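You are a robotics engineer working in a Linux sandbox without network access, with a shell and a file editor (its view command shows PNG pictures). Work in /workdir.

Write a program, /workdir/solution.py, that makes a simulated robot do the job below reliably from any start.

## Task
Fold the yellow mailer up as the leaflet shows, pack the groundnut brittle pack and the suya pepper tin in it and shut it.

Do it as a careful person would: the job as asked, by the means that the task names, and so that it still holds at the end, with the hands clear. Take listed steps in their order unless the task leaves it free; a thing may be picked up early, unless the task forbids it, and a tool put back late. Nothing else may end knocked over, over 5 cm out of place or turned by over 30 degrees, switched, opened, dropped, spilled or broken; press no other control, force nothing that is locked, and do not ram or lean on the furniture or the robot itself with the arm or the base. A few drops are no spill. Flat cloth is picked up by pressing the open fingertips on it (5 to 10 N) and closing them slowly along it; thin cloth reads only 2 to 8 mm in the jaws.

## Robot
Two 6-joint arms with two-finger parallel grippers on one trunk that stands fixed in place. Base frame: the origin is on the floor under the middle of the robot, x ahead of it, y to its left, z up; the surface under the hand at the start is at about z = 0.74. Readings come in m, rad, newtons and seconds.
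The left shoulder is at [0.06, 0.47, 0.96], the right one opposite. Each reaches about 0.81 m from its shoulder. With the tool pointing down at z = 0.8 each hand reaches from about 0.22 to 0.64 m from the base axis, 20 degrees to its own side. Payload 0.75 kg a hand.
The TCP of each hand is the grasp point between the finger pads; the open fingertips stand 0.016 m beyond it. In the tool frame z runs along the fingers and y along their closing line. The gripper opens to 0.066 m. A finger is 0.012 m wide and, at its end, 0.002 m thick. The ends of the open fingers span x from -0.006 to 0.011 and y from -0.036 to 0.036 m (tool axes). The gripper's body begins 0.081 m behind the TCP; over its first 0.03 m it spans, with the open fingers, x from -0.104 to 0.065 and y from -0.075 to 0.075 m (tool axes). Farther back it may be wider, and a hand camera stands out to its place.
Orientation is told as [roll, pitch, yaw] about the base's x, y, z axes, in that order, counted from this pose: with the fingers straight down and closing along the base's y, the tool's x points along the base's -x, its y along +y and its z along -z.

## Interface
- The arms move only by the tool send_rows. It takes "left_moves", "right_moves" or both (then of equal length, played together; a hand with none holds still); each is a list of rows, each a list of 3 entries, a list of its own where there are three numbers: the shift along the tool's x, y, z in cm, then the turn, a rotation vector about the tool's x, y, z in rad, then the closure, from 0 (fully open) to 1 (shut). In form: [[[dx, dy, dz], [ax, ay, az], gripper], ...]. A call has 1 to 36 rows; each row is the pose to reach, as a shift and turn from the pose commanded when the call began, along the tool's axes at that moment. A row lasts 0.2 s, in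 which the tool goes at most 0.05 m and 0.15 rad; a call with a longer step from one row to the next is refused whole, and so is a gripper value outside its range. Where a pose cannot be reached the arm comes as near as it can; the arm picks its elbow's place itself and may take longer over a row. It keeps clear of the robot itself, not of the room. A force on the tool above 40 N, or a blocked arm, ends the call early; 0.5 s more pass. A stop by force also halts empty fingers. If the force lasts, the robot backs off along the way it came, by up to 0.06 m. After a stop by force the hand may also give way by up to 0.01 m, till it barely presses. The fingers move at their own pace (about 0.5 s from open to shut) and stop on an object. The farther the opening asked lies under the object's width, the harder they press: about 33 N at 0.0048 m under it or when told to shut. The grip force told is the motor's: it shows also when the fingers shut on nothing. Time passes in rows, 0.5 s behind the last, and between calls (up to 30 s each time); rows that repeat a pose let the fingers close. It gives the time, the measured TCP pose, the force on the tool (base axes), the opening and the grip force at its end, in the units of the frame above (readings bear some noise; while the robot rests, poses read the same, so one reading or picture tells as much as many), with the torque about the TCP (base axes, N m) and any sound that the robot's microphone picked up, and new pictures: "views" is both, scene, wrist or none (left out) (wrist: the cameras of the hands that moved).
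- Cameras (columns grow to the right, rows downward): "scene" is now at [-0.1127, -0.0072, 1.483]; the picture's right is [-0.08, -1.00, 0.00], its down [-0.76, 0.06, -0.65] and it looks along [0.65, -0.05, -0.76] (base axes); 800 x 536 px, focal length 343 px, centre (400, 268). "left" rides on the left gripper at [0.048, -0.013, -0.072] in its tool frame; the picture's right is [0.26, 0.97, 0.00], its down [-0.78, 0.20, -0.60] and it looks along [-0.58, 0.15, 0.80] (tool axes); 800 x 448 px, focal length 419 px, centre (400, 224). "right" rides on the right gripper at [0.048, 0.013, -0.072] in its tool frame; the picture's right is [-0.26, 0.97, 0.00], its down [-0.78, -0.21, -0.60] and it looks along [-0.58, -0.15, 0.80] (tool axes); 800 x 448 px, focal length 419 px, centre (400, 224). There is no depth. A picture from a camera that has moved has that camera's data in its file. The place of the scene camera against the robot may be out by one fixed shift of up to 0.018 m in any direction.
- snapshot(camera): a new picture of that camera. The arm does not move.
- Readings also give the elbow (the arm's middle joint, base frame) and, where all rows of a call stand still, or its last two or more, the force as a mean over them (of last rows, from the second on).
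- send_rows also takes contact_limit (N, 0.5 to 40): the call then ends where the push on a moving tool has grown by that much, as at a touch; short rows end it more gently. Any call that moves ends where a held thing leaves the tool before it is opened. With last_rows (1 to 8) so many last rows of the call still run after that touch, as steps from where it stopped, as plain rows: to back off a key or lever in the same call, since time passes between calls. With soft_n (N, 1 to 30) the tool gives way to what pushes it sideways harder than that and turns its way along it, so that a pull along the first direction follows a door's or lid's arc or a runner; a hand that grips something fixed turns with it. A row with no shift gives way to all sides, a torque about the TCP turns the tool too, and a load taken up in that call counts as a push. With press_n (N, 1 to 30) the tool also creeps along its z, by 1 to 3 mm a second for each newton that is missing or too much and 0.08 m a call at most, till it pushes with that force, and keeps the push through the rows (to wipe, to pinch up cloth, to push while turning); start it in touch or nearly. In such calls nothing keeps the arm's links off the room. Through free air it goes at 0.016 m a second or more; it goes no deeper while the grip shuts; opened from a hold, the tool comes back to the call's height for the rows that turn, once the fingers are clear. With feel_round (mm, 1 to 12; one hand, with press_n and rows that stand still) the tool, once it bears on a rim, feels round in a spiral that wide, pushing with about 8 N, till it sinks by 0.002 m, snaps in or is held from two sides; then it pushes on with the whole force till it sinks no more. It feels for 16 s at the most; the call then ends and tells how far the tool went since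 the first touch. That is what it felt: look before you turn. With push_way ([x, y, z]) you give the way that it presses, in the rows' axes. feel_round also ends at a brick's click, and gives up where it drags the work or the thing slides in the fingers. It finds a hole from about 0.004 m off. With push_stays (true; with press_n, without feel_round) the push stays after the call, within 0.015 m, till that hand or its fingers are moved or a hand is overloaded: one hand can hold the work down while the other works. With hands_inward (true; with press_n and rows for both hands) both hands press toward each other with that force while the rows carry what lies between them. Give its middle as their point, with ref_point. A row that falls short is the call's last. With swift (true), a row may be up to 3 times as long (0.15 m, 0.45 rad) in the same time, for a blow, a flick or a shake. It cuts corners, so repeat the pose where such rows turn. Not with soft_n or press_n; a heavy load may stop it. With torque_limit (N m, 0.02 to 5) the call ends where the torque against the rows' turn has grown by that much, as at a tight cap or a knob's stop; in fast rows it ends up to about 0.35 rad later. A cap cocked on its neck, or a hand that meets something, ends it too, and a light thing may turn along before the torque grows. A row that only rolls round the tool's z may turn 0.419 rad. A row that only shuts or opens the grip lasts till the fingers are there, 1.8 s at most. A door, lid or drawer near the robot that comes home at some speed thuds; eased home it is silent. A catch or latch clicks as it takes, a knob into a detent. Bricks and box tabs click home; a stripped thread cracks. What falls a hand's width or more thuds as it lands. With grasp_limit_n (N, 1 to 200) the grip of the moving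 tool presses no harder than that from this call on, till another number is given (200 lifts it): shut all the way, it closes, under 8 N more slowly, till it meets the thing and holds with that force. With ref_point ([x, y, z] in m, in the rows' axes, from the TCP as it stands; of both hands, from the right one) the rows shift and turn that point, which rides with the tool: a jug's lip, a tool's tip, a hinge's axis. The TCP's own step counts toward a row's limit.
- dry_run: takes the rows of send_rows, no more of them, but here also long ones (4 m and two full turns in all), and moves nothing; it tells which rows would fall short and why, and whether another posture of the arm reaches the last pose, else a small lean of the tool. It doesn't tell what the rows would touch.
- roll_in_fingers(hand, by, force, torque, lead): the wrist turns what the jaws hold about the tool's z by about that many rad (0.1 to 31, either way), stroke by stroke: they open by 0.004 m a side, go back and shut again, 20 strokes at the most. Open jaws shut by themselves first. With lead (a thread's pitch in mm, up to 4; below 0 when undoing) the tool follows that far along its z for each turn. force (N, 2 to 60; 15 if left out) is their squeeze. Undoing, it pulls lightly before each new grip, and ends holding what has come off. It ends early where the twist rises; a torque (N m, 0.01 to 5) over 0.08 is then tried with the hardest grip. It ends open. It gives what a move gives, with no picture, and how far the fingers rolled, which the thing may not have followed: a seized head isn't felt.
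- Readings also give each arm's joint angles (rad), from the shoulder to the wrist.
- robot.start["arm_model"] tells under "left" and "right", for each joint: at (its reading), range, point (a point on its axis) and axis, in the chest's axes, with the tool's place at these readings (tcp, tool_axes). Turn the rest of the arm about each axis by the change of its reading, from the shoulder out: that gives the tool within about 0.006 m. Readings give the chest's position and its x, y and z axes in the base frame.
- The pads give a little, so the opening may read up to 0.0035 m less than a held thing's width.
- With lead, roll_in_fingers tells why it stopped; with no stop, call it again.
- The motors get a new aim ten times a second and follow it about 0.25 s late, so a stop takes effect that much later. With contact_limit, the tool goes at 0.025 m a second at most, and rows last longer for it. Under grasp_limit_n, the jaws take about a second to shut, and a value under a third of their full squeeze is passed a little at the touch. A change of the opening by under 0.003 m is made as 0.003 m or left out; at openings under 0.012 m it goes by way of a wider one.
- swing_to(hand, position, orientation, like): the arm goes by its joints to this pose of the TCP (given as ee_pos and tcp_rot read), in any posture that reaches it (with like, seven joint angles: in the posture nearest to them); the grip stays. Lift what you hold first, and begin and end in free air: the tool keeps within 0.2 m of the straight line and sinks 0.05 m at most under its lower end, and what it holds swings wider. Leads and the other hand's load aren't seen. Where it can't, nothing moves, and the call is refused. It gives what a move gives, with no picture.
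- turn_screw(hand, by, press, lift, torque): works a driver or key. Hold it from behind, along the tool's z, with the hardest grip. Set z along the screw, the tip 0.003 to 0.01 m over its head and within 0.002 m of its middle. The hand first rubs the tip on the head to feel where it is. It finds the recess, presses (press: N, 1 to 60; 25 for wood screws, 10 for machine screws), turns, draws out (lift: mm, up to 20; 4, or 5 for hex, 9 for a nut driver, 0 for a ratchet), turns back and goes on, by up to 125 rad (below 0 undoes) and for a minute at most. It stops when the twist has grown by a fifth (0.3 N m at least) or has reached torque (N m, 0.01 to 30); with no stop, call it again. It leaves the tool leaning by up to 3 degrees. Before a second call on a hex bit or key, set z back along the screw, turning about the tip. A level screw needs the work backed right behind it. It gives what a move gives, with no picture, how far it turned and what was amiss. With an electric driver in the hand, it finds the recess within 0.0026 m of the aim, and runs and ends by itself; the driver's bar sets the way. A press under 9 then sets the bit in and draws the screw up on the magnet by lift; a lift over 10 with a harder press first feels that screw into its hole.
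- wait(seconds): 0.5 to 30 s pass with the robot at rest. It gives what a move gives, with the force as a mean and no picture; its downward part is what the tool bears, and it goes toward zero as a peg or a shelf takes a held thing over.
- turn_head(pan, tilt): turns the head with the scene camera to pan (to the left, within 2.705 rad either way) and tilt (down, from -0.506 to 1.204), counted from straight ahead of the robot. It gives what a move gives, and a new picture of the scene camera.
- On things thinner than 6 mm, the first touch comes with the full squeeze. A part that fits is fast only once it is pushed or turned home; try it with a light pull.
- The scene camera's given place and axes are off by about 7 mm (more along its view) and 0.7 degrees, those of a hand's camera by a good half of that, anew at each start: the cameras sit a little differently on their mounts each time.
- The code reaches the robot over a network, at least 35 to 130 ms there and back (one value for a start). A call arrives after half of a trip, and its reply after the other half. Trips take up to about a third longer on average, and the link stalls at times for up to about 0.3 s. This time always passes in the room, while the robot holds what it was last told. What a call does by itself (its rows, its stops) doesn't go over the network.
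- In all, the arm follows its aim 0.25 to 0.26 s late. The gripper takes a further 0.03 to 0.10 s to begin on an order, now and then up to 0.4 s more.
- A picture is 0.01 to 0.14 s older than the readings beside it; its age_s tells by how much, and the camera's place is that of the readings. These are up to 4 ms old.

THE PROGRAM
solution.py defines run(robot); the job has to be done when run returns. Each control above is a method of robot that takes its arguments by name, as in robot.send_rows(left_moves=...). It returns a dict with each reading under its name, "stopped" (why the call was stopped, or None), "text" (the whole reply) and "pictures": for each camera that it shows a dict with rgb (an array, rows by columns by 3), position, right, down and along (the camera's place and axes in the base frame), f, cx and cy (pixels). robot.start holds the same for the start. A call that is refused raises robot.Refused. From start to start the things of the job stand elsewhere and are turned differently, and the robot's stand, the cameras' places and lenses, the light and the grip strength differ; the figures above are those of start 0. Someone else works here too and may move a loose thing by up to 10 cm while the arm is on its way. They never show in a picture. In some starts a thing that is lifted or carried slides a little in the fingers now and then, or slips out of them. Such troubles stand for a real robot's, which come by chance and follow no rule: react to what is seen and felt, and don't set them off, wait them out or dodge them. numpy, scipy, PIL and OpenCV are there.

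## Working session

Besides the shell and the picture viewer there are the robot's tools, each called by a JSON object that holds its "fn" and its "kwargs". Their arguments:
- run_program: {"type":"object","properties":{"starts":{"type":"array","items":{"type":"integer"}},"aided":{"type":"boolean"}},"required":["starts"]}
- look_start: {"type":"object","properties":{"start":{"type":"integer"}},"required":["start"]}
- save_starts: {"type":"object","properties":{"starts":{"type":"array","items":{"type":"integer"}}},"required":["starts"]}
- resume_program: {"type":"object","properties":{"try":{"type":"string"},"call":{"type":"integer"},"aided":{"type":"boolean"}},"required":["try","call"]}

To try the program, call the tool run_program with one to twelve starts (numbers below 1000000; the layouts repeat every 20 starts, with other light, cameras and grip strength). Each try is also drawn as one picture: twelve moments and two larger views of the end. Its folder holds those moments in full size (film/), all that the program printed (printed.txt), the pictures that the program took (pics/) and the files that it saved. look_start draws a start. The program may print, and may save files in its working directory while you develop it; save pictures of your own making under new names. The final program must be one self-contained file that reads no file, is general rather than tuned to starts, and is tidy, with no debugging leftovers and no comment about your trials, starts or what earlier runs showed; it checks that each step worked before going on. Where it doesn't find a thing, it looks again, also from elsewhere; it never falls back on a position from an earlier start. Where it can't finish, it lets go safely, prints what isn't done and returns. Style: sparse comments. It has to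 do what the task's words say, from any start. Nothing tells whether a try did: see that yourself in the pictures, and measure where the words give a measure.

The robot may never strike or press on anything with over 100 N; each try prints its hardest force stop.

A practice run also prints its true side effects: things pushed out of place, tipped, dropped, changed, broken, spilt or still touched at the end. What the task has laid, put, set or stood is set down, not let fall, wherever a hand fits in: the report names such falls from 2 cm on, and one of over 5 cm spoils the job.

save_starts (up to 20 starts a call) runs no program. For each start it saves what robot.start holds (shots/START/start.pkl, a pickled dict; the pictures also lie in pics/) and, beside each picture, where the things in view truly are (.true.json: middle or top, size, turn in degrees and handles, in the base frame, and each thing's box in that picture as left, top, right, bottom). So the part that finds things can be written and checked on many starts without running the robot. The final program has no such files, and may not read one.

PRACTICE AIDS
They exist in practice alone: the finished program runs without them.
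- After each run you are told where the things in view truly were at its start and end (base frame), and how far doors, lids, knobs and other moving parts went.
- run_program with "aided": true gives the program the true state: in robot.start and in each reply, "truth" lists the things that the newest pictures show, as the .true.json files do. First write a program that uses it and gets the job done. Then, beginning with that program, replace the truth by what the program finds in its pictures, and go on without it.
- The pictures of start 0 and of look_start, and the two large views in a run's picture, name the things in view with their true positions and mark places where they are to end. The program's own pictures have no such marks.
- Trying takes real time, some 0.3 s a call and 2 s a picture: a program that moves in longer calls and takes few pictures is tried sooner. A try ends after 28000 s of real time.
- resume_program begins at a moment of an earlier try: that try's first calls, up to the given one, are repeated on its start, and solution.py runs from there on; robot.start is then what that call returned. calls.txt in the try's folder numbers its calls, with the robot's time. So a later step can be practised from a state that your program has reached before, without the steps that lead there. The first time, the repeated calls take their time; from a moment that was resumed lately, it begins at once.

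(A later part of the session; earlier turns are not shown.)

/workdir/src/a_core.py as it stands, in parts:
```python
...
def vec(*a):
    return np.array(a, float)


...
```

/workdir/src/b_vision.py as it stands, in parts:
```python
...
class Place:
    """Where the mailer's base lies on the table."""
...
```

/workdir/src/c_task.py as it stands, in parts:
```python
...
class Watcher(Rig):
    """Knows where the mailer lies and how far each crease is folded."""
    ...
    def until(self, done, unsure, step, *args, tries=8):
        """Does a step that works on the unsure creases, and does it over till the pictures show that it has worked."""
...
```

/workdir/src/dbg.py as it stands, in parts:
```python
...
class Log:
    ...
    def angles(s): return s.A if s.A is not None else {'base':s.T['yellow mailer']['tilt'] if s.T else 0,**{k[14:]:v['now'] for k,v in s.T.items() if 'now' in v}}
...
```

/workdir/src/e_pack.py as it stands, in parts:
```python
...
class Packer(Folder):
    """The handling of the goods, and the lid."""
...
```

{"fn": "resume_program", "kwargs": {"try": "094_start200", "call": 315, "aided": true}}

```text
start 200: the program crashed; ended at 888 s after 0 calls; force stops 0; side effects: none; picture: runs/096_start200/film.png
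truly, at the start (base frame, m): yellow mailer middle [0.38, -0.142, 0.741], turned -28.0 degrees; groundnut brittle pack middle [0.423, -0.402, 0.749], turned 6.0 degrees; yellow mailer inside top [0.382, -0.139, 0.743], turned -28.0 degrees; suya pepper tin middle [0.564, 0.239, 0.749], turned -50.0 degrees; yellow mailer left lid wing middle [0.368, 0.07, 0.741], turned to 0.0 degrees (shut 90.0, open 0.0); yellow mailer left back ear middle [0.316, -0.006, 0.741], turned to 0.0 degrees (shut 90.0, open 0.0); yellow mailer lid middle [0.465, 0.018, 0.741], turned to -0.0 degrees (shut 90.0, open 0.0); yellow mailer back wall middle [0.423, -0.061, 0.741], turned to -0.0 degrees (shut 90.0, open 0.0); yellow mailer left outer wall middle [0.265, -0.081, 0.741], turned to -0.0 degrees (shut 90.0, open 0.0); yellow mailer tuck flap middle [0.506, 0.094, 0.741], turned to -0.0 degrees (shut 90.0, open 0.0); yellow mailer left wall top middle [0.233, -0.064, 0.741], turned to 0.0 degrees (shut 90.0, open 0.0); yellow mailer front wall middle [0.338, -0.223, 0.741], turned to 0.0 degrees (shut 90.0, open 0.0); yellow mailer left inner wall middle [0.202, -0.048, 0.741], turned to 0.0 degrees (shut 90.0, open 0.0); yellow mailer right front ear middle [0.445, -0.279, 0.741], turned to -0.0 degrees (shut 90.0, open 0.0); yellow mailer left front ear middle [0.231, -0.165, 0.741], turned to -0.0 degrees (shut 90.0, open 0.0); yellow mailer right lid wing middle [0.564, -0.034, 0.741], turned to 0.0 degrees (shut 90.0, open 0.0)
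truly, at the end (base frame, m): yellow mailer middle [0.361, -0.004, 0.741], turned -90.0 degrees; groundnut brittle pack middle [0.375, -0.042, 0.752], turned 3.0 degrees; yellow mailer inside top [0.365, -0.004, 0.743], turned -90.0 degrees; suya pepper tin middle [0.37, 0.028, 0.752], turned -61.0 degrees; yellow mailer right lid wing middle [0.361, -0.091, 0.83], turned to 88.0 degrees (shut 90.0, open 0.0); yellow mailer left lid wing middle [0.362, 0.084, 0.83], turned to 88.0 degrees (shut 90.0, open 0.0); yellow mailer right wall top middle [0.361, -0.099, 0.807], turned to 80.7 degrees (shut 90.0, open 0.0); yellow mailer left wall top middle [0.362, 0.092, 0.807], turned to 82.9 degrees (shut 90.0, open 0.0); yellow mailer right outer wall middle [0.361, -0.102, 0.774], turned to 89.6 degrees (shut 90.0, open 0.0); yellow mailer right inner wall middle [0.361, -0.095, 0.776], turned to 98.6 degrees (shut 90.0, open 0.0); yellow mailer right front ear middle [0.328, -0.098, 0.773], turned to 89.5 degrees (shut 90.0, open 0.0); yellow mailer left outer wall middle [0.362, 0.095, 0.774], turned to 89.6 degrees (shut 90.0, open 0.0); yellow mailer left inner wall middle [0.362, 0.088, 0.775], turned to 96.4 degrees (shut 90.0, open 0.0); yellow mailer tuck flap middle [0.309, -0.003, 0.889], turned to 39.7 degrees (shut 90.0, open 0.0); yellow mailer left front ear middle [0.329, 0.092, 0.773], turned to 89.5 degrees (shut 90.0, open 0.0); yellow mailer lid middle [0.379, -0.004, 0.847], turned to 45.2 degrees (shut 90.0, open 0.0)
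truly, parts that move: yellow mailer left lid wing turns from 90 (shut) to 0 (open) degrees: 0 at the start, 0 to 88 on the way, 88 at the end; yellow mailer left back ear turns from 90 (shut) to 0 (open) degrees: 0 at the start, 0 to 0 on the way, 0 at the end; yellow mailer lid turns from 90 (shut) to 0 (open) degrees: -0 at the start, -0 to 45.2 on the way, 45.2 at the end; yellow mailer back wall turns from 90 (shut) to 0 (open) degrees: -0 at the start, -0 to -0 on the way, -0 at the end; yellow mailer left outer wall turns from 90 (shut) to 0 (open) degrees: -0 at the start, -0 to 89.6 on the way, 89.6 at the end; yellow mailer tuck flap turns from 90 (shut) to 0 (open) degrees: -0 at the start, -0 to 39.7 on the way, 39.7 at the end; yellow mailer left wall top turns from 90 (shut) to 0 (open) degrees: 0 at the start, 0 to 82.9 on the way, 82.9 at the end; yellow mailer front wall turns from 90 (shut) to 0 (open) degrees: 0 at the start, 0 to 0 on the way, 0 at the end
Traceback (most recent call last):
  File "solution.py", line 2015, in run
    if LOG.skip(job, number): continue  #DBG
       ~~~~~~~~^^^^^^^^^^^^^
  File "solution.py", line 404, in skip
    if not number: experiment(job)
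                   ~~~~~~~~~~^^^^^
  File "solution.py", line 2033, in experiment
    job.until(lambda: job.angles["lid"] > 86 and job.angles["tuck flap"] > 75, unsure, job.next_for_lid, unsure, tries=10)
    ~~~~~~~~~^^^^^^^^^^^^^^^^^^^^^^^^^^^^^^^^^^^^^^^^^^^^^^^^^^^^^^^^^^^^^^^^^^^^^^^^^^^^^^^^^^^^^^^^^^^^^^^^^^^^^^^^^^^^^
  File "solution.py", line 1098, in until
    step(*args)
    ~~~~^^^^^^^
  File "solution.py", line 1979, in next_for_lid
    LOG.mark(self, "in")  #DBG
    ~~~~~~~~^^^^^^^^^^^^
  File "solution.py", line 397, in mark
    if isinstance(job.robot,Counted): pickle.dump((job.robot.n,st,s.T,s.err),open('state_%s.pkl'%name,'wb')); s('== checkpoint',name,'call',job.robot.n,'t',job.reply['clock'],'clicks',job.clicks)
                                      ~~~~~~~~~~~^^^^^^^^^^^^^^^^^^^^^^^^^^^^^^^^^^^^^^^^^^^^^^^^^^^^^^^^^^^
AttributeError: Can't get local object 'experiment.<locals>.once'
```

```bash
cd /workdir && ./lgs 096 | head -70
```

```text
Traceback (most recent call last):
  File "solution.py", line 2015, in run
    if LOG.skip(job, number): continue  #DBG
       ~~~~~~~~^^^^^^^^^^^^^
  File "solution.py", line 404, in skip
    if not number: experiment(job)
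                   ~~~~~~~~~~^^^^^
  File "solution.py", line 2033, in experiment
    job.until(lambda: job.angles["lid"] > 86 and job.angles["tuck flap"] > 75, unsure, job.next_for_lid, unsure, tries=10)grep: /workdir/runs/096_start200/log.txt: No such file or directory
```

```bash
cd /workdir && cat > x.py <<'E'
def experiment(job):
    real=Watcher.confirm
    def once(job):
        real(job); job.box=Place(*(job.box.values+[-14,0,0])); Watcher.confirm=real
    Watcher.confirm=once
    unsure = {"lid": (-25, 94), "tuck flap": (-60, 115), "left lid wing": (-5, 92), "right lid wing": (-5, 92)}
    try: job.until(lambda: job.angles["lid"] > 86 and job.angles["tuck flap"] > 75, unsure, job.next_for_lid, unsure, tries=10)
    except Failed: pass
E
python3 mk.py exp in 094_start200 x.py
```

```text
runs/094_start200 ['== checkpoint in call 270 t 887.7 clicks 4\n']
2039 lines
```

{"fn": "resume_program", "kwargs": {"try": "094_start200", "call": 315, "aided": true}}

```text
start 200: the program ran to its end; ended at 943 s after 15 calls; force stops 0; side effects: none; picture: runs/097_start200/film.png
truly, at the start (base frame, m): yellow mailer middle [0.38, -0.142, 0.741], turned -28.0 degrees; groundnut brittle pack middle [0.423, -0.402, 0.749], turned 6.0 degrees; yellow mailer inside top [0.382, -0.139, 0.743], turned -28.0 degrees; suya pepper tin middle [0.564, 0.239, 0.749], turned -50.0 degrees; yellow mailer left lid wing middle [0.368, 0.07, 0.741], turned to 0.0 degrees (shut 90.0, open 0.0); yellow mailer left back ear middle [0.316, -0.006, 0.741], turned to 0.0 degrees (shut 90.0, open 0.0); yellow mailer lid middle [0.465, 0.018, 0.741], turned to -0.0 degrees (shut 90.0, open 0.0); yellow mailer back wall middle [0.423, -0.061, 0.741],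 turned to -0.0 degrees (shut 90.0, open 0.0); yellow mailer left outer wall middle [0.265, -0.081, 0.741], turned to -0.0 degrees (shut 90.0, open 0.0); yellow mailer tuck flap middle [0.506, 0.094, 0.741], turned to -0.0 degrees (shut 90.0, open 0.0); yellow mailer left wall top middle [0.233, -0.064, 0.741], turned to 0.0 degrees (shut 90.0, open 0.0); yellow mailer front wall middle [0.338, -0.223, 0.741], turned to 0.0 degrees (shut 90.0, open 0.0); yellow mailer left inner wall middle [0.202, -0.048, 0.741], turned to 0.0 degrees (shut 90.0, open 0.0); yellow mailer right front ear middle [0.445, -0.279, 0.741], turned to -0.0 degrees (shut 90.0, open 0.0); yellow mailer left front ear middle [0.231, -0.165, 0.741], turned to -0.0 degrees (shut 90.0, open 0.0); yellow mailer right lid wing middle [0.564, -0.034, 0.741], turned to 0.0 degrees (shut 90.0, open 0.0)
truly, at the end (base frame, m): yellow mailer right wall top middle [0.36, -0.098, 0.807], turned to 80.7 degrees (shut 90.0, open 0.0); yellow mailer left wall top middle [0.346, 0.092, 0.807], turned to 82.9 degrees (shut 90.0, open 0.0); yellow mailer right outer wall middle [0.36, -0.101, 0.774], turned to 89.6 degrees (shut 90.0, open 0.0); yellow mailer right lid wing middle [0.36, -0.09, 0.78], turned to 89.1 degrees (shut 90.0, open 0.0); yellow mailer right inner wall middle [0.359, -0.094, 0.776], turned to 98.6 degrees (shut 90.0, open 0.0); yellow mailer left outer wall middle [0.346, 0.095, 0.774], turned to 89.6 degrees (shut 90.0, open 0.0); yellow mailer left lid wing middle [0.348, 0.084, 0.78], turned to 89.1 degrees (shut 90.0, open 0.0); yellow mailer left inner wall middle [0.346, 0.088, 0.775], turned to 96.4 degrees (shut 90.0, open 0.0); yellow mailer lid middle [0.354, -0.003, 0.804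], turned to 91.5 degrees (shut 90.0, open 0.0); yellow mailer front wall middle [0.294, -0.007, 0.774], turned to 89.4 degrees (shut 90.0, open 0.0); yellow mailer tuck flap middle [0.297, -0.007, 0.773], turned to 88.1 degrees (shut 90.0, open 0.0); yellow mailer back wall middle [0.411, 0.001, 0.774], turned to 90.8 degrees (shut 90.0, open 0.0)
truly, parts that move: yellow mailer left lid wing turns from 90 (shut) to 0 (open) degrees: 0 at the start, 0 to 89.1 on the way, 89.1 at the end; yellow mailer left back ear turns from 90 (shut) to 0 (open) degrees: 0 at the start, 0 to 0 on the way, 0 at the end; yellow mailer lid turns from 90 (shut) to 0 (open) degrees: -0 at the start, -0 to 91.5 on the way, 91.5 at the end; yellow mailer back wall turns from 90 (shut) to 0 (open) degrees: -0 at the start, -0 to 90.8 on the way, 90.8 at the end; yellow mailer left outer wall turns from 90 (shut) to 0 (open) degrees: -0 at the start, -0 to 89.6 on the way, 89.6 at the end; yellow mailer tuck flap turns from 90 (shut) to 0 (open) degrees: -0 at the start, -0 to 113.8 on the way, 88.1 at the end; yellow mailer left wall top turns from 90 (shut) to 0 (open) degrees: 0 at the start, 0 to 82.9 on the way, 82.9 at the end; yellow mailer front wall turns from 90 (shut) to 0 (open) degrees: 0 at the start, 0 to 89.7 on the way, 89.4 at the end
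The mailer is folded, packed and shut.
```

```bash
cd /workdir && ./lgs 097 | head -70
```

```text
== checkpoint in call 270 t 887.7 clicks 4
271 tuck_in:28 |R p(-21 -61 180) e(1 1 -2) F(9 -5 -2) w66 |L p(-72 109 93) e(1 -3 2) F(-5 -10 3) w0   # M(361 -4 741)y-90 t0 F=89 B=90 lid=45 tuck=40 lfe=90 rfe=90 lbe=90 rbe=90 lo=90 lt=83 li=96 ro=9
272 tuck_in:31 |R p(-23 -48 167) e(-0 -0 0) F(-2 2 3) w66 |L p(-23 91 50) e(-1 -3 -2) F(-6 -10 3) w0   
273 tuck_in:32 |L p(-24 68 53) e(-2 2 1) F(7 12 -5) w0   # M(354 -4 741)y-89 t0 
274 lead:2 |R p(-22 -41 94) e(-0 -4 -3) F(6 -9 2) w51 |L p(-24 70 55) e(-2 4 3) F(3 9 -3) w0   # M(356 -4 742)y-88 t0 lid=59 tuck=114 
276 lead:2 |R p(-17 -45 63) e(5 3 -5) F(1 -4 6) w50 |L p(-23 71 56) e(-1 5 4) F(4 13 -3) w0   # M(357 -7 741)y-87 t0 F=90 lid=75 tuck=112 lw=89 rw=89 
snap # lid=76 
278 tuck_in:40 |L p(-211 119 123) e(1 4 1) F(2 10 -4) w0   
279 tuck_in:44 |R p(-19 0 67) e(3 4 0) F(10 -6 11) w65   # F=89 B=91 lid=92 tuck=88 
281 hold_shut:2 |R p(-19 1 67) e(3 4 0) F(9 -5 18) w65   
284 hold_shut:6 |R p(-21 -3 137) e(1 1 -0) F(-0 -0 -4) w66   
  look3 r0 q0.89 o0.96 (355 -2 -86) d(-4.0 -3.7 1.1) lid=91/92 tuck=85/88 lw=72/89 rw=74/89
```

```bash
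cd /workdir && cat > x.py <<'E'
def experiment(job):
    real,old=Packer.tuck_in,on_tuck
    def once(job,a,b):
        Packer.tuck_in=real
        globals()['on_tuck']=lambda l,t,r,b=0.: old(l,t,r,b)+vec(0,-5,-8)*(l>50)
        try: real(job,a,b)
        finally: globals()['on_tuck']=old
    Packer.tuck_in=once
    unsure = {"lid": (-25, 94), "tuck flap": (-60, 115), "left lid wing": (-5, 92), "right lid wing": (-5, 92)}
    try: job.until(lambda: job.angles["lid"] > 86 and job.angles["tuck flap"] > 75, unsure, job.next_for_lid, unsure, tries=10)
    except Failed: pass
E
python3 mk.py exp in 094_start200 x.py
```

```text
runs/094_start200 ['== checkpoint in call 270 t 887.7 clicks 4\n']
2042 lines
```

{"fn": "resume_program", "kwargs": {"try": "094_start200", "call": 315, "aided": true}}

```text
start 200: the program ran to its end; ended at 1066 s after 50 calls; force stops 0; side effects: none; picture: runs/098_start200/film.png
truly, at the start (base frame, m): yellow mailer middle [0.38, -0.142, 0.741], turned -28.0 degrees; groundnut brittle pack middle [0.423, -0.402, 0.749], turned 6.0 degrees; yellow mailer inside top [0.382, -0.139, 0.743], turned -28.0 degrees; suya pepper tin middle [0.564, 0.239, 0.749], turned -50.0 degrees; yellow mailer left lid wing middle [0.368, 0.07, 0.741], turned to 0.0 degrees (shut 90.0, open 0.0); yellow mailer left back ear middle [0.316, -0.006, 0.741], turned to 0.0 degrees (shut 90.0, open 0.0); yellow mailer lid middle [0.465, 0.018, 0.741], turned to -0.0 degrees (shut 90.0, open 0.0); yellow mailer back wall middle [0.423, -0.061, 0.741], turned to -0.0 degrees (shut 90.0, open 0.0); yellow mailer left outer wall middle [0.265, -0.081, 0.741], turned to -0.0 degrees (shut 90.0, open 0.0); yellow mailer tuck flap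 middle [0.506, 0.094, 0.741], turned to -0.0 degrees (shut 90.0, open 0.0); yellow mailer left wall top middle [0.233, -0.064, 0.741], turned to 0.0 degrees (shut 90.0, open 0.0); yellow mailer front wall middle [0.338, -0.223, 0.741], turned to 0.0 degrees (shut 90.0, open 0.0); yellow mailer left inner wall middle [0.202, -0.048, 0.741], turned to 0.0 degrees (shut 90.0, open 0.0); yellow mailer right front ear middle [0.445, -0.279, 0.741], turned to -0.0 degrees (shut 90.0, open 0.0); yellow mailer left front ear middle [0.231, -0.165, 0.741], turned to -0.0 degrees (shut 90.0, open 0.0); yellow mailer right lid wing middle [0.564, -0.034, 0.741], turned to 0.0 degrees (shut 90.0, open 0.0)
truly, at the end (base frame, m): yellow mailer right wall top middle [0.374, -0.096, 0.807], turned to 80.8 degrees (shut 90.0, open 0.0); yellow mailer left wall top middle [0.362, 0.094, 0.807], turned to 82.9 degrees (shut 90.0, open 0.0); yellow mailer right outer wall middle [0.374, -0.1, 0.774], turned to 89.6 degrees (shut 90.0, open 0.0); yellow mailer right lid wing middle [0.375, -0.088, 0.78], turned to 89.1 degrees (shut 90.0, open 0.0); yellow mailer right inner wall middle [0.374, -0.093, 0.776], turned to 98.5 degrees (shut 90.0, open 0.0); yellow mailer left outer wall middle [0.362, 0.097, 0.774], turned to 89.6 degrees (shut 90.0, open 0.0); yellow mailer left lid wing middle [0.363, 0.086, 0.78], turned to 89.1 degrees (shut 90.0, open 0.0); yellow mailer left inner wall middle [0.362, 0.09, 0.775], turned to 96.4 degrees (shut 90.0, open 0.0); yellow mailer lid middle [0.369, -0.001, 0.804], turned to 91.5 degrees (shut 90.0, open 0.0); yellow mailer front wall middle [0.309, -0.005, 0.774], turned to 89.4 degrees (shut 90.0, open 0.0); yellow mailer tuck flap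 middle [0.312, -0.005, 0.773], turned to 88.1 degrees (shut 90.0, open 0.0); yellow mailer back wall middle [0.426, 0.002, 0.774], turned to 90.8 degrees (shut 90.0, open 0.0)
truly, parts that move: yellow mailer left lid wing turns from 90 (shut) to 0 (open) degrees: 0 at the start, 0 to 89.1 on the way, 89.1 at the end; yellow mailer left back ear turns from 90 (shut) to 0 (open) degrees: 0 at the start, 0 to 0 on the way, 0 at the end; yellow mailer lid turns from 90 (shut) to 0 (open) degrees: -0 at the start, -0 to 91.5 on the way, 91.5 at the end; yellow mailer back wall turns from 90 (shut) to 0 (open) degrees: -0 at the start, -0 to 90.9 on the way, 90.8 at the end; yellow mailer left outer wall turns from 90 (shut) to 0 (open) degrees: -0 at the start, -0 to 90.4 on the way, 89.6 at the end; yellow mailer tuck flap turns from 90 (shut) to 0 (open) degrees: -0 at the start, -0 to 117.1 on the way, 88.1 at the end; yellow mailer left wall top turns from 90 (shut) to 0 (open) degrees: 0 at the start, 0 to 82.9 on the way, 82.9 at the end; yellow mailer front wall turns from 90 (shut) to 0 (open) degrees: 0 at the start, 0 to 90.4 on the way, 89.4 at the end
The mailer is folded, packed and shut.
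```

```bash
cd /workdir && ./lgs 098 | head -70
```

```text
== checkpoint in call 270 t 887.7 clicks 4
271 tuck_in:28 |R p(-22 -62 180) e(0 -0 -2) F(9 -5 -2) w66 |L p(-73 110 93) e(-0 -3 1) F(-5 -10 3) w0   # M(361 -4 741)y-90 t0 F=89 B=90 lid=45 tuck=40 lfe=90 rfe=90 lbe=90 rbe=90 lo=90 lt=83 li=96 ro
272 tuck_in:31 |R p(-23 -61 167) e(-0 -1 0) F(-2 2 3) w66 |L p(-22 82 54) e(0 -1 2) F(-1 -1 2) w0   
273 tuck_in:32 |L p(-22 66 53) e(0 0 1) F(8 12 -5) w0   
274 lead:2 |R p(-25 -52 86) e(-3 -9 -3) F(7 -10 3) w51 |L p(-25 71 54) e(-3 5 2) F(3 10 -4) w0   # M(368 0 742)y-90 t0 F=90 lid=62 tuck=98 
276 lead:2 |R p(-20 -71 144) e(2 -0 -3) F(8 -4 -0) w66 |L p(-21 66 56) e(1 0 4) F(1 1 -2) w0   # lid=61 tuck=52 
STOPPED the flap has caught on the front wall
283 rest:3   # M(365 -3 741)y-87 t0 
  look3 r0 q0.69 o0.94 (366 1 -87) d(-2.2 -0.8 0.1) lid=62/61 tuck=52/52 lw=80/88 rw=83/88
284 lift_lid:3 |R p(99 -85 99) e(0 -2 -2) F(1 -3 4) w21   
285 lift_lid:4 |R p(66 -84 100) e(2 -1 -2) F(3 -4 3) w21   
286 pinch_card:1 |R p(65 -84 99) e(1 -1 -2) F(3 -3 4) w2   # M(366 -2 741)y-86 t0 lid=62 
287 lift_lid:6 |R p(66 -41 159) e(2 1 -4) F(-1 -1 -7) w2   # M(371 -4 751)y-86 t9 lid=46 tuck=48 
290 lift_lid:10 |R p(65 -63 135) e(1 -0 -1) F(-0 3 1) w33   # M(376 -3 741)y-87 t0 lid=45 tuck=52 
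291 lift_lid:11 |R p(173 -62 136) e(-1 1 -0) F(-2 4 -6) w33   
  look3 r0 q0.86 o0.98 (380 0 -86) d(-1.9 2.1 0.3) lid=43/45 tuck=52/52 lw=83/88 rw=87/88
294 carry:20 |L p(-98 5 37) e(2 -0 1) F(-14 7 -8) w0 |R p(99 6 37) e(-1 1 1) F(14 7 -8) w0   # M(360 -1 742)y-90 t0 lw=89 rw=89 
  look3 r0 q0.84 o0.97 (364 2 -90) d(-1.5 1.9 -0.0) lid=44/45 tuck=48/52 lw=83/88 rw=91/88
297 fold_tuck:8 |R p(110 -56 147) e(1 1 -1) F(3 -4 3) w36 |L p(-33 100 120) e(3 -3 1) F(-6 -10 1) w0   
298 fold_tuck:11 |R p(94 -57 146) e(0 0 -2) F(2 -3 2) w36 |L p(17 69 79) e(4 -0 0) F(-3 -4 4) w0   
299 fold_tuck:12 |R p(64 -56 146) e(0 1 -2) F(4 -4 3) w36 |L p(13 56 78) e(-0 0 -1) F(8 13 -5) w0   
300 pinch_card:1 |R p(63 -56 146) e(-1 1 -2) F(3 -4 4) w2   # tuck=47 
301 fold_tuck:16 |R p(63 -47 119) e(-1 -4 -1) F(3 -5 4) w2 |L p(14 50 78) e(1 -5 -1) F(0 1 -2) w0   # M(363 1 741)y-89 t0 lid=49 tuck=89 
303 fold_tuck:16 |R p(65 -56 138) e(1 0 -4) F(-2 3 -3) w2 |L p(16 52 83) e(2 -4 4) F(2 3 -2) w0   # M(363 -3 742)y-90 t0 lid=48 tuck=52 ri=98 
304 fold_tuck:21 |R p(174 -56 140) e(0 -0 -1) F(-2 3 -7) w26 |L p(-177 92 148) e(-1 1 -0) F(4 10 -3) w0   # M(363 -3 741)y-90 t0 
  look3 r0 q0.90 o0.97 (367 -1 -90) d(-0.8 1.8 -0.1) lid=46/48 tuck=50/52 lw=83/88 rw=91/88
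== checkpoint in call 305 t 1010.0 clicks 4
306 tuck_in:28 |R p(-20 -68 165) e(2 -1 -2) F(8 -4 -0) w66 |L p(-69 111 90) e(3 -2 -1) F(-6 -10 2) w0   
  look3 ..r130 q0.66 o0.96 (365 -2 -90) d(0.2 -0.7 0.1) 
307 tuck_in:31 |R p(-23 -64 153) e(1 -0 1) F(-0 1 3) w66 |L p(-23 81 50) e(-0 -2 -2) F(-6 -10 3) w0   
308 tuck_in:32 |L p(-22 66 51) e(0 0 -1) F(7 11 -6) w0   
309 lead:2 |R p(-23 -39 94) e(-1 -2 -3) F(8 -9 2) w51 |L p(-24 69 55) e(-2 3 3) F(1 5 -4) w0   # M(365 -1 743)y-90 t2 lid=58 tuck=117 
311 lead:2 |R p(-16 -45 61) e(6 3 -6) F(-2 -1 4) w50 |L p(-24 69 55) e(-2 3 3) F(-3 -1 -1) w0   # M(368 -4 741)y-87 t0 lid=74 tuck=116 lw=89 rw=89 
313 tuck_in:40 |L p(-213 103 125) e(-0 -0 3) F(3 11 -4) w0   # lid=75 tuck=115 
314 tuck_in:44 |R p(-17 4 66) e(5 5 -1) F(11 -6 12) w65   # F=89 B=91 lid=91 tuck=88 
snap # lid=92 
316 hold_shut:2 |R p(-18 4 67) e(4 6 -0) F(12 -8 19) w65   
319 hold_shut:6 |R p(-21 -0 137) e(1 1 -0) F(-0 -0 -4) w66   
  look3 r0 q0.84 o0.96 (370 -0 -86) d(-2.5 -0.5 0.7) lid=91/92 tuck=86/88 lw=92/89 rw=74/89
```

```bash
cd /workdir && python3 wrap.py; SNAP=0 python3 mk.py 0 8
```

```text
2031 lines
```

{"fn": "run_program", "kwargs": {"starts": [205,206,220,226,230,231,232,233,235,236,237,239], "aided": true}}

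```text
start 205: the program ran to its end; ended at 690 s after 246 calls; force stops 0; side effects: none; picture: runs/099_start205/film.png
truly, at the start (base frame, m): yellow mailer middle [0.396, -0.092, 0.741], turned -130.0 degrees; groundnut brittle pack middle [0.464, -0.383, 0.749], turned 91.0 degrees; yellow mailer inside top [0.399, -0.095, 0.743], turned -130.0 degrees; suya pepper tin middle [0.417, 0.206, 0.749], turned 48.0 degrees; yellow mailer left front ear middle [0.405, 0.059, 0.741], turned to -0.0 degrees (shut 90.0, open 0.0); yellow mailer front wall middle [0.326, -0.034, 0.741], turned to 0.0 degrees (shut 90.0, open 0.0); yellow mailer left outer wall middle [0.48, 0.008, 0.741], turned to -0.0 degrees (shut 90.0, open 0.0); yellow mailer left wall top middle [0.503, 0.036, 0.741], turned to 0.0 degrees (shut 90.0, open 0.0); yellow mailer right back ear middle [0.387, -0.243, 0.741], turned to 0.0 degrees (shut 90.0, open 0.0); yellow mailer right outer wall middle [0.312, -0.193, 0.741], turned to -0.0 degrees (shut 90.0, open 0.0); yellow mailer right wall top middle [0.289, -0.22, 0.741], turned to 0.0 degrees (shut 90.0, open 0.0); yellow mailer left inner wall middle [0.526, 0.063, 0.741], turned to 0.0 degrees (shut 90.0, open 0.0); yellow mailer right inner wall middle [0.266, -0.247, 0.741], turned to 0.0 degrees (shut 90.0, open 0.0); yellow mailer right lid wing middle [0.464, -0.294, 0.741], turned to 0.0 degrees (shut 90.0, open 0.0); yellow mailer back wall middle [0.466, -0.151, 0.741], turned to -0.0 degrees (shut 90.0, open 0.0); yellow mailer right front ear middle [0.249, -0.127, 0.741], turned to -0.0 degrees (shut 90.0, open 0.0)
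truly, at the end (base frame, m): yellow mailer right wall top middle [0.371, -0.101, 0.807], turned to 80.4 degrees (shut 90.0, open 0.0); yellow mailer left wall top middle [0.366, 0.089, 0.807], turned to 84.1 degrees (shut 90.0, open 0.0); yellow mailer right outer wall middle [0.371, -0.105, 0.774], turned to 89.7 degrees (shut 90.0, open 0.0); yellow mailer right lid wing middle [0.371, -0.093, 0.78], turned to 89.1 degrees (shut 90.0, open 0.0); yellow mailer left outer wall middle [0.366, 0.092, 0.774], turned to 89.6 degrees (shut 90.0, open 0.0); yellow mailer right inner wall middle [0.37, -0.098, 0.776], turned to 98.9 degrees (shut 90.0, open 0.0); yellow mailer left lid wing middle [0.367, 0.081, 0.78], turned to 89.1 degrees (shut 90.0, open 0.0); yellow mailer left inner wall middle [0.366, 0.085, 0.775], turned to 95.3 degrees (shut 90.0, open 0.0); yellow mailer lid middle [0.369, -0.006, 0.804], turned to 91.4 degrees (shut 90.0, open 0.0); yellow mailer front wall middle [0.309, -0.008, 0.774], turned to 89.4 degrees (shut 90.0, open 0.0); yellow mailer tuck flap middle [0.312, -0.007, 0.773], turned to 88.2 degrees (shut 90.0, open 0.0); yellow mailer back wall middle [0.427, -0.005, 0.774], turned to 90.9 degrees (shut 90.0, open 0.0)
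truly, parts that move: yellow mailer left front ear turns from 90 (shut) to 0 (open) degrees: -0 at the start, -30.7 to 170.3 on the way, 89.5 at the end; yellow mailer front wall turns from 90 (shut) to 0 (open) degrees: 0 at the start, 0 to 149 on the way, 89.4 at the end; yellow mailer left outer wall turns from 90 (shut) to 0 (open) degrees: -0 at the start, -0 to 90.4 on the way, 89.6 at the end; yellow mailer left wall top turns from 90 (shut) to 0 (open) degrees: 0 at the start, -0.1 to 98.4 on the way, 84.1 at the end; yellow mailer right back ear turns from 90 (shut) to 0 (open) degrees: 0 at the start, 0 to 170.7 on the way, 89.5 at the end; yellow mailer right outer wall turns from 90 (shut) to 0 (open) degrees: -0 at the start, -0.2 to 90.4 on the way, 89.7 at the end; yellow mailer right wall top turns from 90 (shut) to 0 (open) degrees: 0 at the start, -0.1 to 98.4 on the way, 80.4 at the end; yellow mailer left inner wall turns from 90 (shut) to 0 (open) degrees: 0 at the start, 0 to 106.4 on the way, 95.3 at the end
The mailer is folded, packed and shut.

start 206: the program ran to its end; ended at 668 s after 238 calls; force stops 0; side effects: none; picture: runs/099_start206/film.png
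truly, at the start (base frame, m): yellow mailer middle [0.289, 0.003, 0.741], turned -95.0 degrees; groundnut brittle pack middle [0.474, -0.292, 0.749], turned 38.0 degrees; yellow mailer inside top [0.293, 0.003, 0.743], turned -95.0 degrees; suya pepper tin middle [0.467, 0.274, 0.749], turned 111.0 degrees; yellow mailer right back ear middle [0.369, -0.125, 0.741], turned to 0.0 degrees (shut 90.0, open 0.0); yellow mailer right outer wall middle [0.278, -0.127, 0.741], turned to -0.0 degrees (shut 90.0, open 0.0); yellow mailer right wall top middle [0.276, -0.163, 0.741], turned to 0.0 degrees (shut 90.0, open 0.0); yellow mailer right inner wall middle [0.273, -0.198, 0.741], turned to 0.0 degrees (shut 90.0, open 0.0); yellow mailer back wall middle [0.381, -0.004, 0.741], turned to -0.0 degrees (shut 90.0, open 0.0); yellow mailer right lid wing middle [0.461, -0.122, 0.741], turned to 0.0 degrees (shut 90.0, open 0.0); yellow mailer lid middle [0.47, -0.012, 0.741], turned to -0.0 degrees (shut 90.0, open 0.0); yellow mailer front wall middle [0.198, 0.011, 0.741], turned to 0.0 degrees (shut 90.0, open 0.0); yellow mailer left outer wall middle [0.3, 0.134, 0.741], turned to -0.0 degrees (shut 90.0, open 0.0); yellow mailer left wall top middle [0.303, 0.17, 0.741], turned to 0.0 degrees (shut 90.0, open 0.0); yellow mailer left inner wall middle [0.306, 0.205, 0.741], turned to 0.0 degrees (shut 90.0, open 0.0); yellow mailer left back ear middle [0.389, 0.117, 0.741], turned to 0.0 degrees (shut 90.0, open 0.0)
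truly, at the end (base frame, m): yellow mailer right wall top middle [0.373, -0.091, 0.807], turned to 80.4 degrees (shut 90.0, open 0.0); yellow mailer left wall top middle [0.372, 0.1, 0.807], turned to 83.0 degrees (shut 90.0, open 0.0); yellow mailer right outer wall middle [0.373, -0.094, 0.774], turned to 89.6 degrees (shut 90.0, open 0.0); yellow mailer left outer wall middle [0.372, 0.103, 0.774], turned to 89.6 degrees (shut 90.0, open 0.0); yellow mailer right lid wing middle [0.374, -0.083, 0.78], turned to 89.1 degrees (shut 90.0, open 0.0); yellow mailer left lid wing middle [0.373, 0.092, 0.78], turned to 89.1 degrees (shut 90.0, open 0.0); yellow mailer right inner wall middle [0.373, -0.087, 0.776], turned to 98.9 degrees (shut 90.0, open 0.0); yellow mailer left inner wall middle [0.372, 0.096, 0.775], turned to 96.4 degrees (shut 90.0, open 0.0); yellow mailer lid middle [0.373, 0.004, 0.804], turned to 91.4 degrees (shut 90.0, open 0.0); yellow mailer front wall middle [0.313, 0.004, 0.774], turned to 89.4 degrees (shut 90.0, open 0.0); yellow mailer tuck flap middle [0.316, 0.004, 0.773], turned to 88.2 degrees (shut 90.0, open 0.0); yellow mailer back wall middle [0.431, 0.004, 0.774], turned to 90.9 degrees (shut 90.0, open 0.0); leaflet middle [0.687, 0.287, 0.873], turned -100.0 degrees
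truly, parts that move: yellow mailer right back ear turns from 90 (shut) to 0 (open) degrees: 0 at the start, 0 to 169.9 on the way, 89.5 at the end; yellow mailer right outer wall turns from 90 (shut) to 0 (open) degrees: -0 at the start, -0.1 to 90.4 on the way, 89.6 at the end; yellow mailer right wall top turns from 90 (shut) to 0 (open) degrees: 0 at the start, 0 to 98.5 on the way, 80.4 at the end; yellow mailer right inner wall turns from 90 (shut) to 0 (open) degrees: 0 at the start, 0 to 108.5 on the way, 98.9 at the end; yellow mailer back wall turns from 90 (shut) to 0 (open) degrees: -0 at the start, -0 to 92.3 on the way, 90.9 at the end; yellow mailer right lid wing turns from 90 (shut) to 0 (open) degrees: 0 at the start, -0.7 to 91.5 on the way, 89.1 at the end; yellow mailer lid turns from 90 (shut) to 0 (open) degrees: -0 at the start, -34.5 to 91.4 on the way, 91.4 at the end; yellow mailer front wall turns from 90 (shut) to 0 (open) degrees: 0 at the start, 0 to 145.5 on the way, 89.4 at the end
The mailer is folded, packed and shut.

start 220: the program ran to its end; ended at 691 s after 239 calls; force stops 0; side effects: none; picture: runs/099_start220/film.png
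truly, at the start (base frame, m): yellow mailer middle [0.38, -0.142, 0.741], turned -28.0 degrees; groundnut brittle pack middle [0.423, -0.402, 0.749], turned 6.0 degrees; yellow mailer inside top [0.382, -0.139, 0.743], turned -28.0 degrees; suya pepper tin middle [0.563, 0.239, 0.749], turned -50.0 degrees; yellow mailer right front ear middle [0.445, -0.279, 0.741], turned to -0.0 degrees (shut 90.0, open 0.0); yellow mailer front wall middle [0.338, -0.223, 0.741], turned to 0.0 degrees (shut 90.0, open 0.0); yellow mailer right outer wall middle [0.496, -0.204, 0.741], turned to -0.0 degrees (shut 90.0, open 0.0); yellow mailer right wall top middle [0.528, -0.221, 0.741], turned to 0.0 degrees (shut 90.0, open 0.0); yellow mailer left back ear middle [0.316, -0.006, 0.741], turned to 0.0 degrees (shut 90.0, open 0.0); yellow mailer right inner wall middle [0.559, -0.237, 0.741], turned to 0.0 degrees (shut 90.0, open 0.0); yellow mailer left lid wing middle [0.368, 0.071, 0.741], turned to 0.0 degrees (shut 90.0, open 0.0); yellow mailer left wall top middle [0.233, -0.064, 0.741], turned to 0.0 degrees (shut 90.0, open 0.0); yellow mailer left inner wall middle [0.202, -0.048, 0.741], turned to 0.0 degrees (shut 90.0, open 0.0); yellow mailer left outer wall middle [0.265, -0.081, 0.741], turned to -0.0 degrees (shut 90.0, open 0.0); yellow mailer left front ear middle [0.231, -0.165, 0.741], turned to -0.0 degrees (shut 90.0, open 0.0); yellow mailer back wall middle [0.423, -0.061, 0.741], turned to -0.0 degrees (shut 90.0, open 0.0)
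truly, at the end (base frame, m): yellow mailer left wall top middle [0.367, 0.096, 0.807], turned to 82.3 degrees (shut 90.0, open 0.0); yellow mailer right wall top middle [0.368, -0.094, 0.807], turned to 80.6 degrees (shut 90.0, open 0.0); yellow mailer left outer wall middle [0.367, 0.099, 0.774], turned to 89.6 degrees (shut 90.0, open 0.0); yellow mailer left lid wing middle [0.368, 0.088, 0.78], turned to 89.1 degrees (shut 90.0, open 0.0); yellow mailer left inner wall middle [0.367, 0.092, 0.775], turned to 97.0 degrees (shut 90.0, open 0.0); yellow mailer right outer wall middle [0.368, -0.098, 0.774], turned to 89.6 degrees (shut 90.0, open 0.0); yellow mailer right lid wing middle [0.369, -0.087, 0.78], turned to 89.1 degrees (shut 90.0, open 0.0); yellow mailer right inner wall middle [0.368, -0.091, 0.776], turned to 98.7 degrees (shut 90.0, open 0.0); yellow mailer lid middle [0.368, 0.001, 0.804], turned to 91.4 degrees (shut 90.0, open 0.0); yellow mailer front wall middle [0.308, 0.001, 0.774], turned to 89.4 degrees (shut 90.0, open 0.0); yellow mailer tuck flap middle [0.311, 0.001, 0.773], turned to 88.2 degrees (shut 90.0, open 0.0); yellow mailer back wall middle [0.426, 0.001, 0.774], turned to 90.9 degrees (shut 90.0, open 0.0)
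truly, parts that move: yellow mailer right front ear turns from 90 (shut) to 0 (open) degrees: -0 at the start, -34.8 to 169.5 on the way, 89.5 at the end; yellow mailer front wall turns from 90 (shut) to 0 (open) degrees: 0 at the start, 0 to 150 on the way, 89.4 at the end; yellow mailer right outer wall turns from 90 (shut) to 0 (open) degrees: -0 at the start, -0 to 90.4 on the way, 89.6 at the end; yellow mailer right wall top turns from 90 (shut) to 0 (open) degrees: 0 at the start, 0 to 98.3 on the way, 80.6 at the end; yellow mailer left back ear turns from 90 (shut) to 0 (open) degrees: 0 at the start, -0.1 to 170 on the way, 89.5 at the end; yellow mailer right inner wall turns from 90 (shut) to 0 (open) degrees: 0 at the start, 0 to 107 on the way, 98.7 at the end; yellow mailer left lid wing turns from 90 (shut) to 0 (open) degrees: 0 at the start, -3.5 to 90 on the way, 89.1 at the end; yellow mailer left wall top turns from 90 (shut) to 0 (open) degrees: 0 at the start, 0 to 98.2 on the way, 82.3 at the end
The mailer is folded, packed and shut.

start 226: the program ran to its end; ended at 767 s after 279 calls; force stops 0; side effects: none; picture: runs/099_start226/film.png
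truly, at the start (base frame, m): yellow mailer middle [0.289, 0.003, 0.741], turned -95.0 degrees; groundnut brittle pack middle [0.474, -0.292, 0.749], turned 38.0 degrees; yellow mailer inside top [0.293, 0.003, 0.743], turned -95.0 degrees; suya pepper tin middle [0.467, 0.274, 0.749], turned 111.0 degrees; yellow mailer left outer wall middle [0.3, 0.134, 0.741], turned to -0.0 degrees (shut 90.0, open 0.0); yellow mailer left back ear middle [0.389, 0.117, 0.741], turned to 0.0 degrees (shut 90.0, open 0.0); yellow mailer left wall top middle [0.303, 0.17, 0.741], turned to 0.0 degrees (shut 90.0, open 0.0); yellow mailer left inner wall middle [0.306, 0.205, 0.741], turned to 0.0 degrees (shut 90.0, open 0.0); yellow mailer back wall middle [0.381, -0.004, 0.741], turned to -0.0 degrees (shut 90.0, open 0.0); yellow mailer left front ear middle [0.209, 0.132, 0.741], turned to -0.0 degrees (shut 90.0, open 0.0); yellow mailer left lid wing middle [0.48, 0.099, 0.741], turned to 0.0 degrees (shut 90.0, open 0.0); yellow mailer front wall middle [0.198, 0.011, 0.741], turned to 0.0 degrees (shut 90.0, open 0.0); yellow mailer right back ear middle [0.369, -0.125, 0.741], turned to 0.0 degrees (shut 90.0, open 0.0); yellow mailer right outer wall middle [0.278, -0.127, 0.741], turned to -0.0 degrees (shut 90.0, open 0.0); yellow mailer right wall top middle [0.276, -0.163, 0.741], turned to 0.0 degrees (shut 90.0, open 0.0); yellow mailer lid middle [0.47, -0.012, 0.741], turned to -0.0 degrees (shut 90.0, open 0.0)
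truly, at the end (base frame, m): yellow mailer right wall top middle [0.374, -0.095, 0.807], turned to 80.6 degrees (shut 90.0, open 0.0); yellow mailer left wall top middle [0.381, 0.095, 0.807], turned to 82.4 degrees (shut 90.0, open 0.0); yellow mailer right outer wall middle [0.374, -0.099, 0.774], turned to 89.6 degrees (shut 90.0, open 0.0); yellow mailer right lid wing middle [0.375, -0.088, 0.78], turned to 89.1 degrees (shut 90.0, open 0.0); yellow mailer left outer wall middle [0.382, 0.098, 0.774], turned to 89.6 degrees (shut 90.0, open 0.0); yellow mailer right inner wall middle [0.374, -0.092, 0.776], turned to 98.7 degrees (shut 90.0, open 0.0); yellow mailer left lid wing middle [0.382, 0.087, 0.78], turned to 89.1 degrees (shut 90.0, open 0.0); yellow mailer left inner wall middle [0.381, 0.091, 0.775], turned to 96.9 degrees (shut 90.0, open 0.0); yellow mailer lid middle [0.378, 0.0, 0.804], turned to 91.2 degrees (shut 90.0, open 0.0); yellow mailer front wall middle [0.318, 0.002, 0.774], turned to 89.3 degrees (shut 90.0, open 0.0); yellow mailer tuck flap middle [0.321, 0.002, 0.773], turned to 88.4 degrees (shut 90.0, open 0.0); yellow mailer back wall middle [0.436, -0.003, 0.774], turned to 91.1 degrees (shut 90.0, open 0.0); leaflet middle [0.694, 0.279, 0.873], turned -98.0 degrees
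truly, parts that move: yellow mailer left outer wall turns from 90 (shut) to 0 (open) degrees: -0 at the start, -0 to 90.4 on the way, 89.6 at the end; yellow mailer left back ear turns from 90 (shut) to 0 (open) degrees: 0 at the start, 0 to 168.6 on the way, 89.5 at the end; yellow mailer left wall top turns from 90 (shut) to 0 (open) degrees: 0 at the start, -0.1 to 98.1 on the way, 82.4 at the end; yellow mailer left inner wall turns from 90 (shut) to 0 (open) degrees: 0 at the start, 0 to 106.2 on the way, 96.9 at the end; yellow mailer back wall turns from 90 (shut) to 0 (open) degrees: -0 at the start, -0 to 92.3 on the way, 91.1 at the end; yellow mailer left front ear turns from 90 (shut) to 0 (open) degrees: -0 at the start, -29.7 to 170.1 on the way, 89.5 at the end; yellow mailer left lid wing turns from 90 (shut) to 0 (open) degrees: 0 at the start, -3.9 to 90.9 on the way, 89.1 at the end; yellow mailer front wall turns from 90 (shut) to 0 (open) degrees: 0 at the start, 0 to 148.8 on the way, 89.3 at the end
The mailer is folded, packed and shut.

start 230: the program ran to its end; ended at 664 s after 235 calls; force stops 0; side effects: none; picture: runs/099_start230/film.png
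truly, at the start (base frame, m): yellow mailer middle [0.324, -0.113, 0.741], turned -106.0 degrees; groundnut brittle pack middle [0.439, -0.325, 0.749], turned 133.0 degrees; yellow mailer inside top [0.328, -0.114, 0.743], turned -106.0 degrees; suya pepper tin middle [0.427, 0.196, 0.749], turned -99.0 degrees; yellow mailer right lid wing middle [0.467, -0.271, 0.741], turned to 0.0 degrees (shut 90.0, open 0.0); yellow mailer right back ear middle [0.376, -0.255, 0.741], turned to 0.0 degrees (shut 90.0, open 0.0); yellow mailer right inner wall middle [0.267, -0.307, 0.741], turned to 0.0 degrees (shut 90.0, open 0.0); yellow mailer right wall top middle [0.277, -0.273, 0.741], turned to 0.0 degrees (shut 90.0, open 0.0); yellow mailer right outer wall middle [0.287, -0.239, 0.741], turned to -0.0 degrees (shut 90.0, open 0.0); yellow mailer lid middle [0.498, -0.164, 0.741], turned to -0.0 degrees (shut 90.0, open 0.0); yellow mailer left front ear middle [0.271, 0.028, 0.741], turned to -0.0 degrees (shut 90.0, open 0.0); yellow mailer back wall middle [0.412, -0.139, 0.741], turned to -0.0 degrees (shut 90.0, open 0.0); yellow mailer left outer wall middle [0.361, 0.012, 0.741], turned to -0.0 degrees (shut 90.0, open 0.0); yellow mailer left wall top middle [0.371, 0.047, 0.741], turned to 0.0 degrees (shut 90.0, open 0.0); yellow mailer left inner wall middle [0.381, 0.081, 0.741], turned to 0.0 degrees (shut 90.0, open 0.0); yellow mailer tuck flap middle [0.581, -0.188, 0.741], turned to -0.0 degrees (shut 90.0, open 0.0)
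truly, at the end (base frame, m): yellow mailer left wall top middle [0.366, 0.083, 0.807], turned to 83.1 degrees (shut 90.0, open 0.0); yellow mailer right wall top middle [0.374, -0.107, 0.807], turned to 81.1 degrees (shut 90.0, open 0.0); yellow mailer left outer wall middle [0.366, 0.086, 0.774], turned to 89.6 degrees (shut 90.0, open 0.0); yellow mailer left lid wing middle [0.367, 0.075, 0.78], turned to 89.1 degrees (shut 90.0, open 0.0); yellow mailer left inner wall middle [0.366, 0.079, 0.775], turned to 96.2 degrees (shut 90.0, open 0.0); yellow mailer right outer wall middle [0.374, -0.111, 0.774], turned to 89.6 degrees (shut 90.0, open 0.0); yellow mailer right lid wing middle [0.374, -0.1, 0.78], turned to 89.1 degrees (shut 90.0, open 0.0); yellow mailer right inner wall middle [0.373, -0.104, 0.776], turned to 98.2 degrees (shut 90.0, open 0.0); yellow mailer lid middle [0.37, -0.012, 0.804], turned to 91.5 degrees (shut 90.0, open 0.0); yellow mailer front wall middle [0.31, -0.015, 0.774], turned to 89.4 degrees (shut 90.0, open 0.0); yellow mailer tuck flap middle [0.313, -0.015, 0.773], turned to 88.1 degrees (shut 90.0, open 0.0); yellow mailer back wall middle [0.428, -0.01, 0.774], turned to 90.8 degrees (shut 90.0, open 0.0); leaflet middle [0.73, 0.142, 0.873], turned -71.0 degrees
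truly, parts that move: yellow mailer right lid wing turns from 90 (shut) to 0 (open) degrees: 0 at the start, -0.5 to 92.1 on the way, 89.1 at the end; yellow mailer right back ear turns from 90 (shut) to 0 (open) degrees: 0 at the start, 0 to 165.9 on the way, 89.5 at the end; yellow mailer right inner wall turns from 90 (shut) to 0 (open) degrees: 0 at the start, 0 to 106.5 on the way, 98.2 at the end; yellow mailer right wall top turns from 90 (shut) to 0 (open) degrees: 0 at the start, -0.1 to 98.4 on the way, 81.1 at the end; yellow mailer right outer wall turns from 90 (shut) to 0 (open) degrees: -0 at the start, -0 to 90.4 on the way, 89.6 at the end; yellow mailer lid turns from 90 (shut) to 0 (open) degrees: -0 at the start, -34.7 to 91.5 on the way, 91.5 at the end; yellow mailer left front ear turns from 90 (shut) to 0 (open) degrees: -0 at the start, -33.9 to 170.9 on the way, 89.5 at the end; yellow mailer back wall turns from 90 (shut) to 0 (open) degrees: -0 at the start, -0.1 to 92.3 on the way, 90.8 at the end
The mailer is folded, packed and shut.

start 231: the program ran to its end; ended at 676 s after 247 calls; force stops 0; side effects: none; picture: runs/099_start231/film.png
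truly, at the start (base frame, m): yellow mailer middle [0.318, 0.075, 0.741], turned -68.0 degrees; groundnut brittle pack middle [0.466, -0.151, 0.749], turned -117.0 degrees; yellow mailer inside top [0.322, 0.077, 0.743], turned -68.0 degrees; suya pepper tin middle [0.55, 0.363, 0.749], turned 61.0 degrees; yellow mailer right front ear middle [0.281, -0.071, 0.741], turned to -0.0 degrees (shut 90.0, open 0.0); yellow mailer right outer wall middle [0.368, -0.046, 0.741], turned to -0.0 degrees (shut 90.0, open 0.0); yellow mailer right wall top middle [0.382, -0.079, 0.741], turned to 0.0 degrees (shut 90.0, open 0.0); yellow mailer front wall middle [0.234, 0.041, 0.741], turned to 0.0 degrees (shut 90.0, open 0.0); yellow mailer right inner wall middle [0.395, -0.112, 0.741], turned to 0.0 degrees (shut 90.0, open 0.0); yellow mailer right back ear middle [0.448, -0.003, 0.741], turned to 0.0 degrees (shut 90.0, open 0.0); yellow mailer back wall middle [0.403, 0.11, 0.741], turned to -0.0 degrees (shut 90.0, open 0.0); yellow mailer left outer wall middle [0.269, 0.196, 0.741], turned to -0.0 degrees (shut 90.0, open 0.0); yellow mailer right lid wing middle [0.529, 0.042, 0.741], turned to 0.0 degrees (shut 90.0, open 0.0); yellow mailer lid middle [0.486, 0.144, 0.741], turned to -0.0 degrees (shut 90.0, open 0.0); yellow mailer left back ear middle [0.356, 0.222, 0.741], turned to 0.0 degrees (shut 90.0, open 0.0); yellow mailer left wall top middle [0.255, 0.23, 0.741], turned to 0.0 degrees (shut 90.0, open 0.0)
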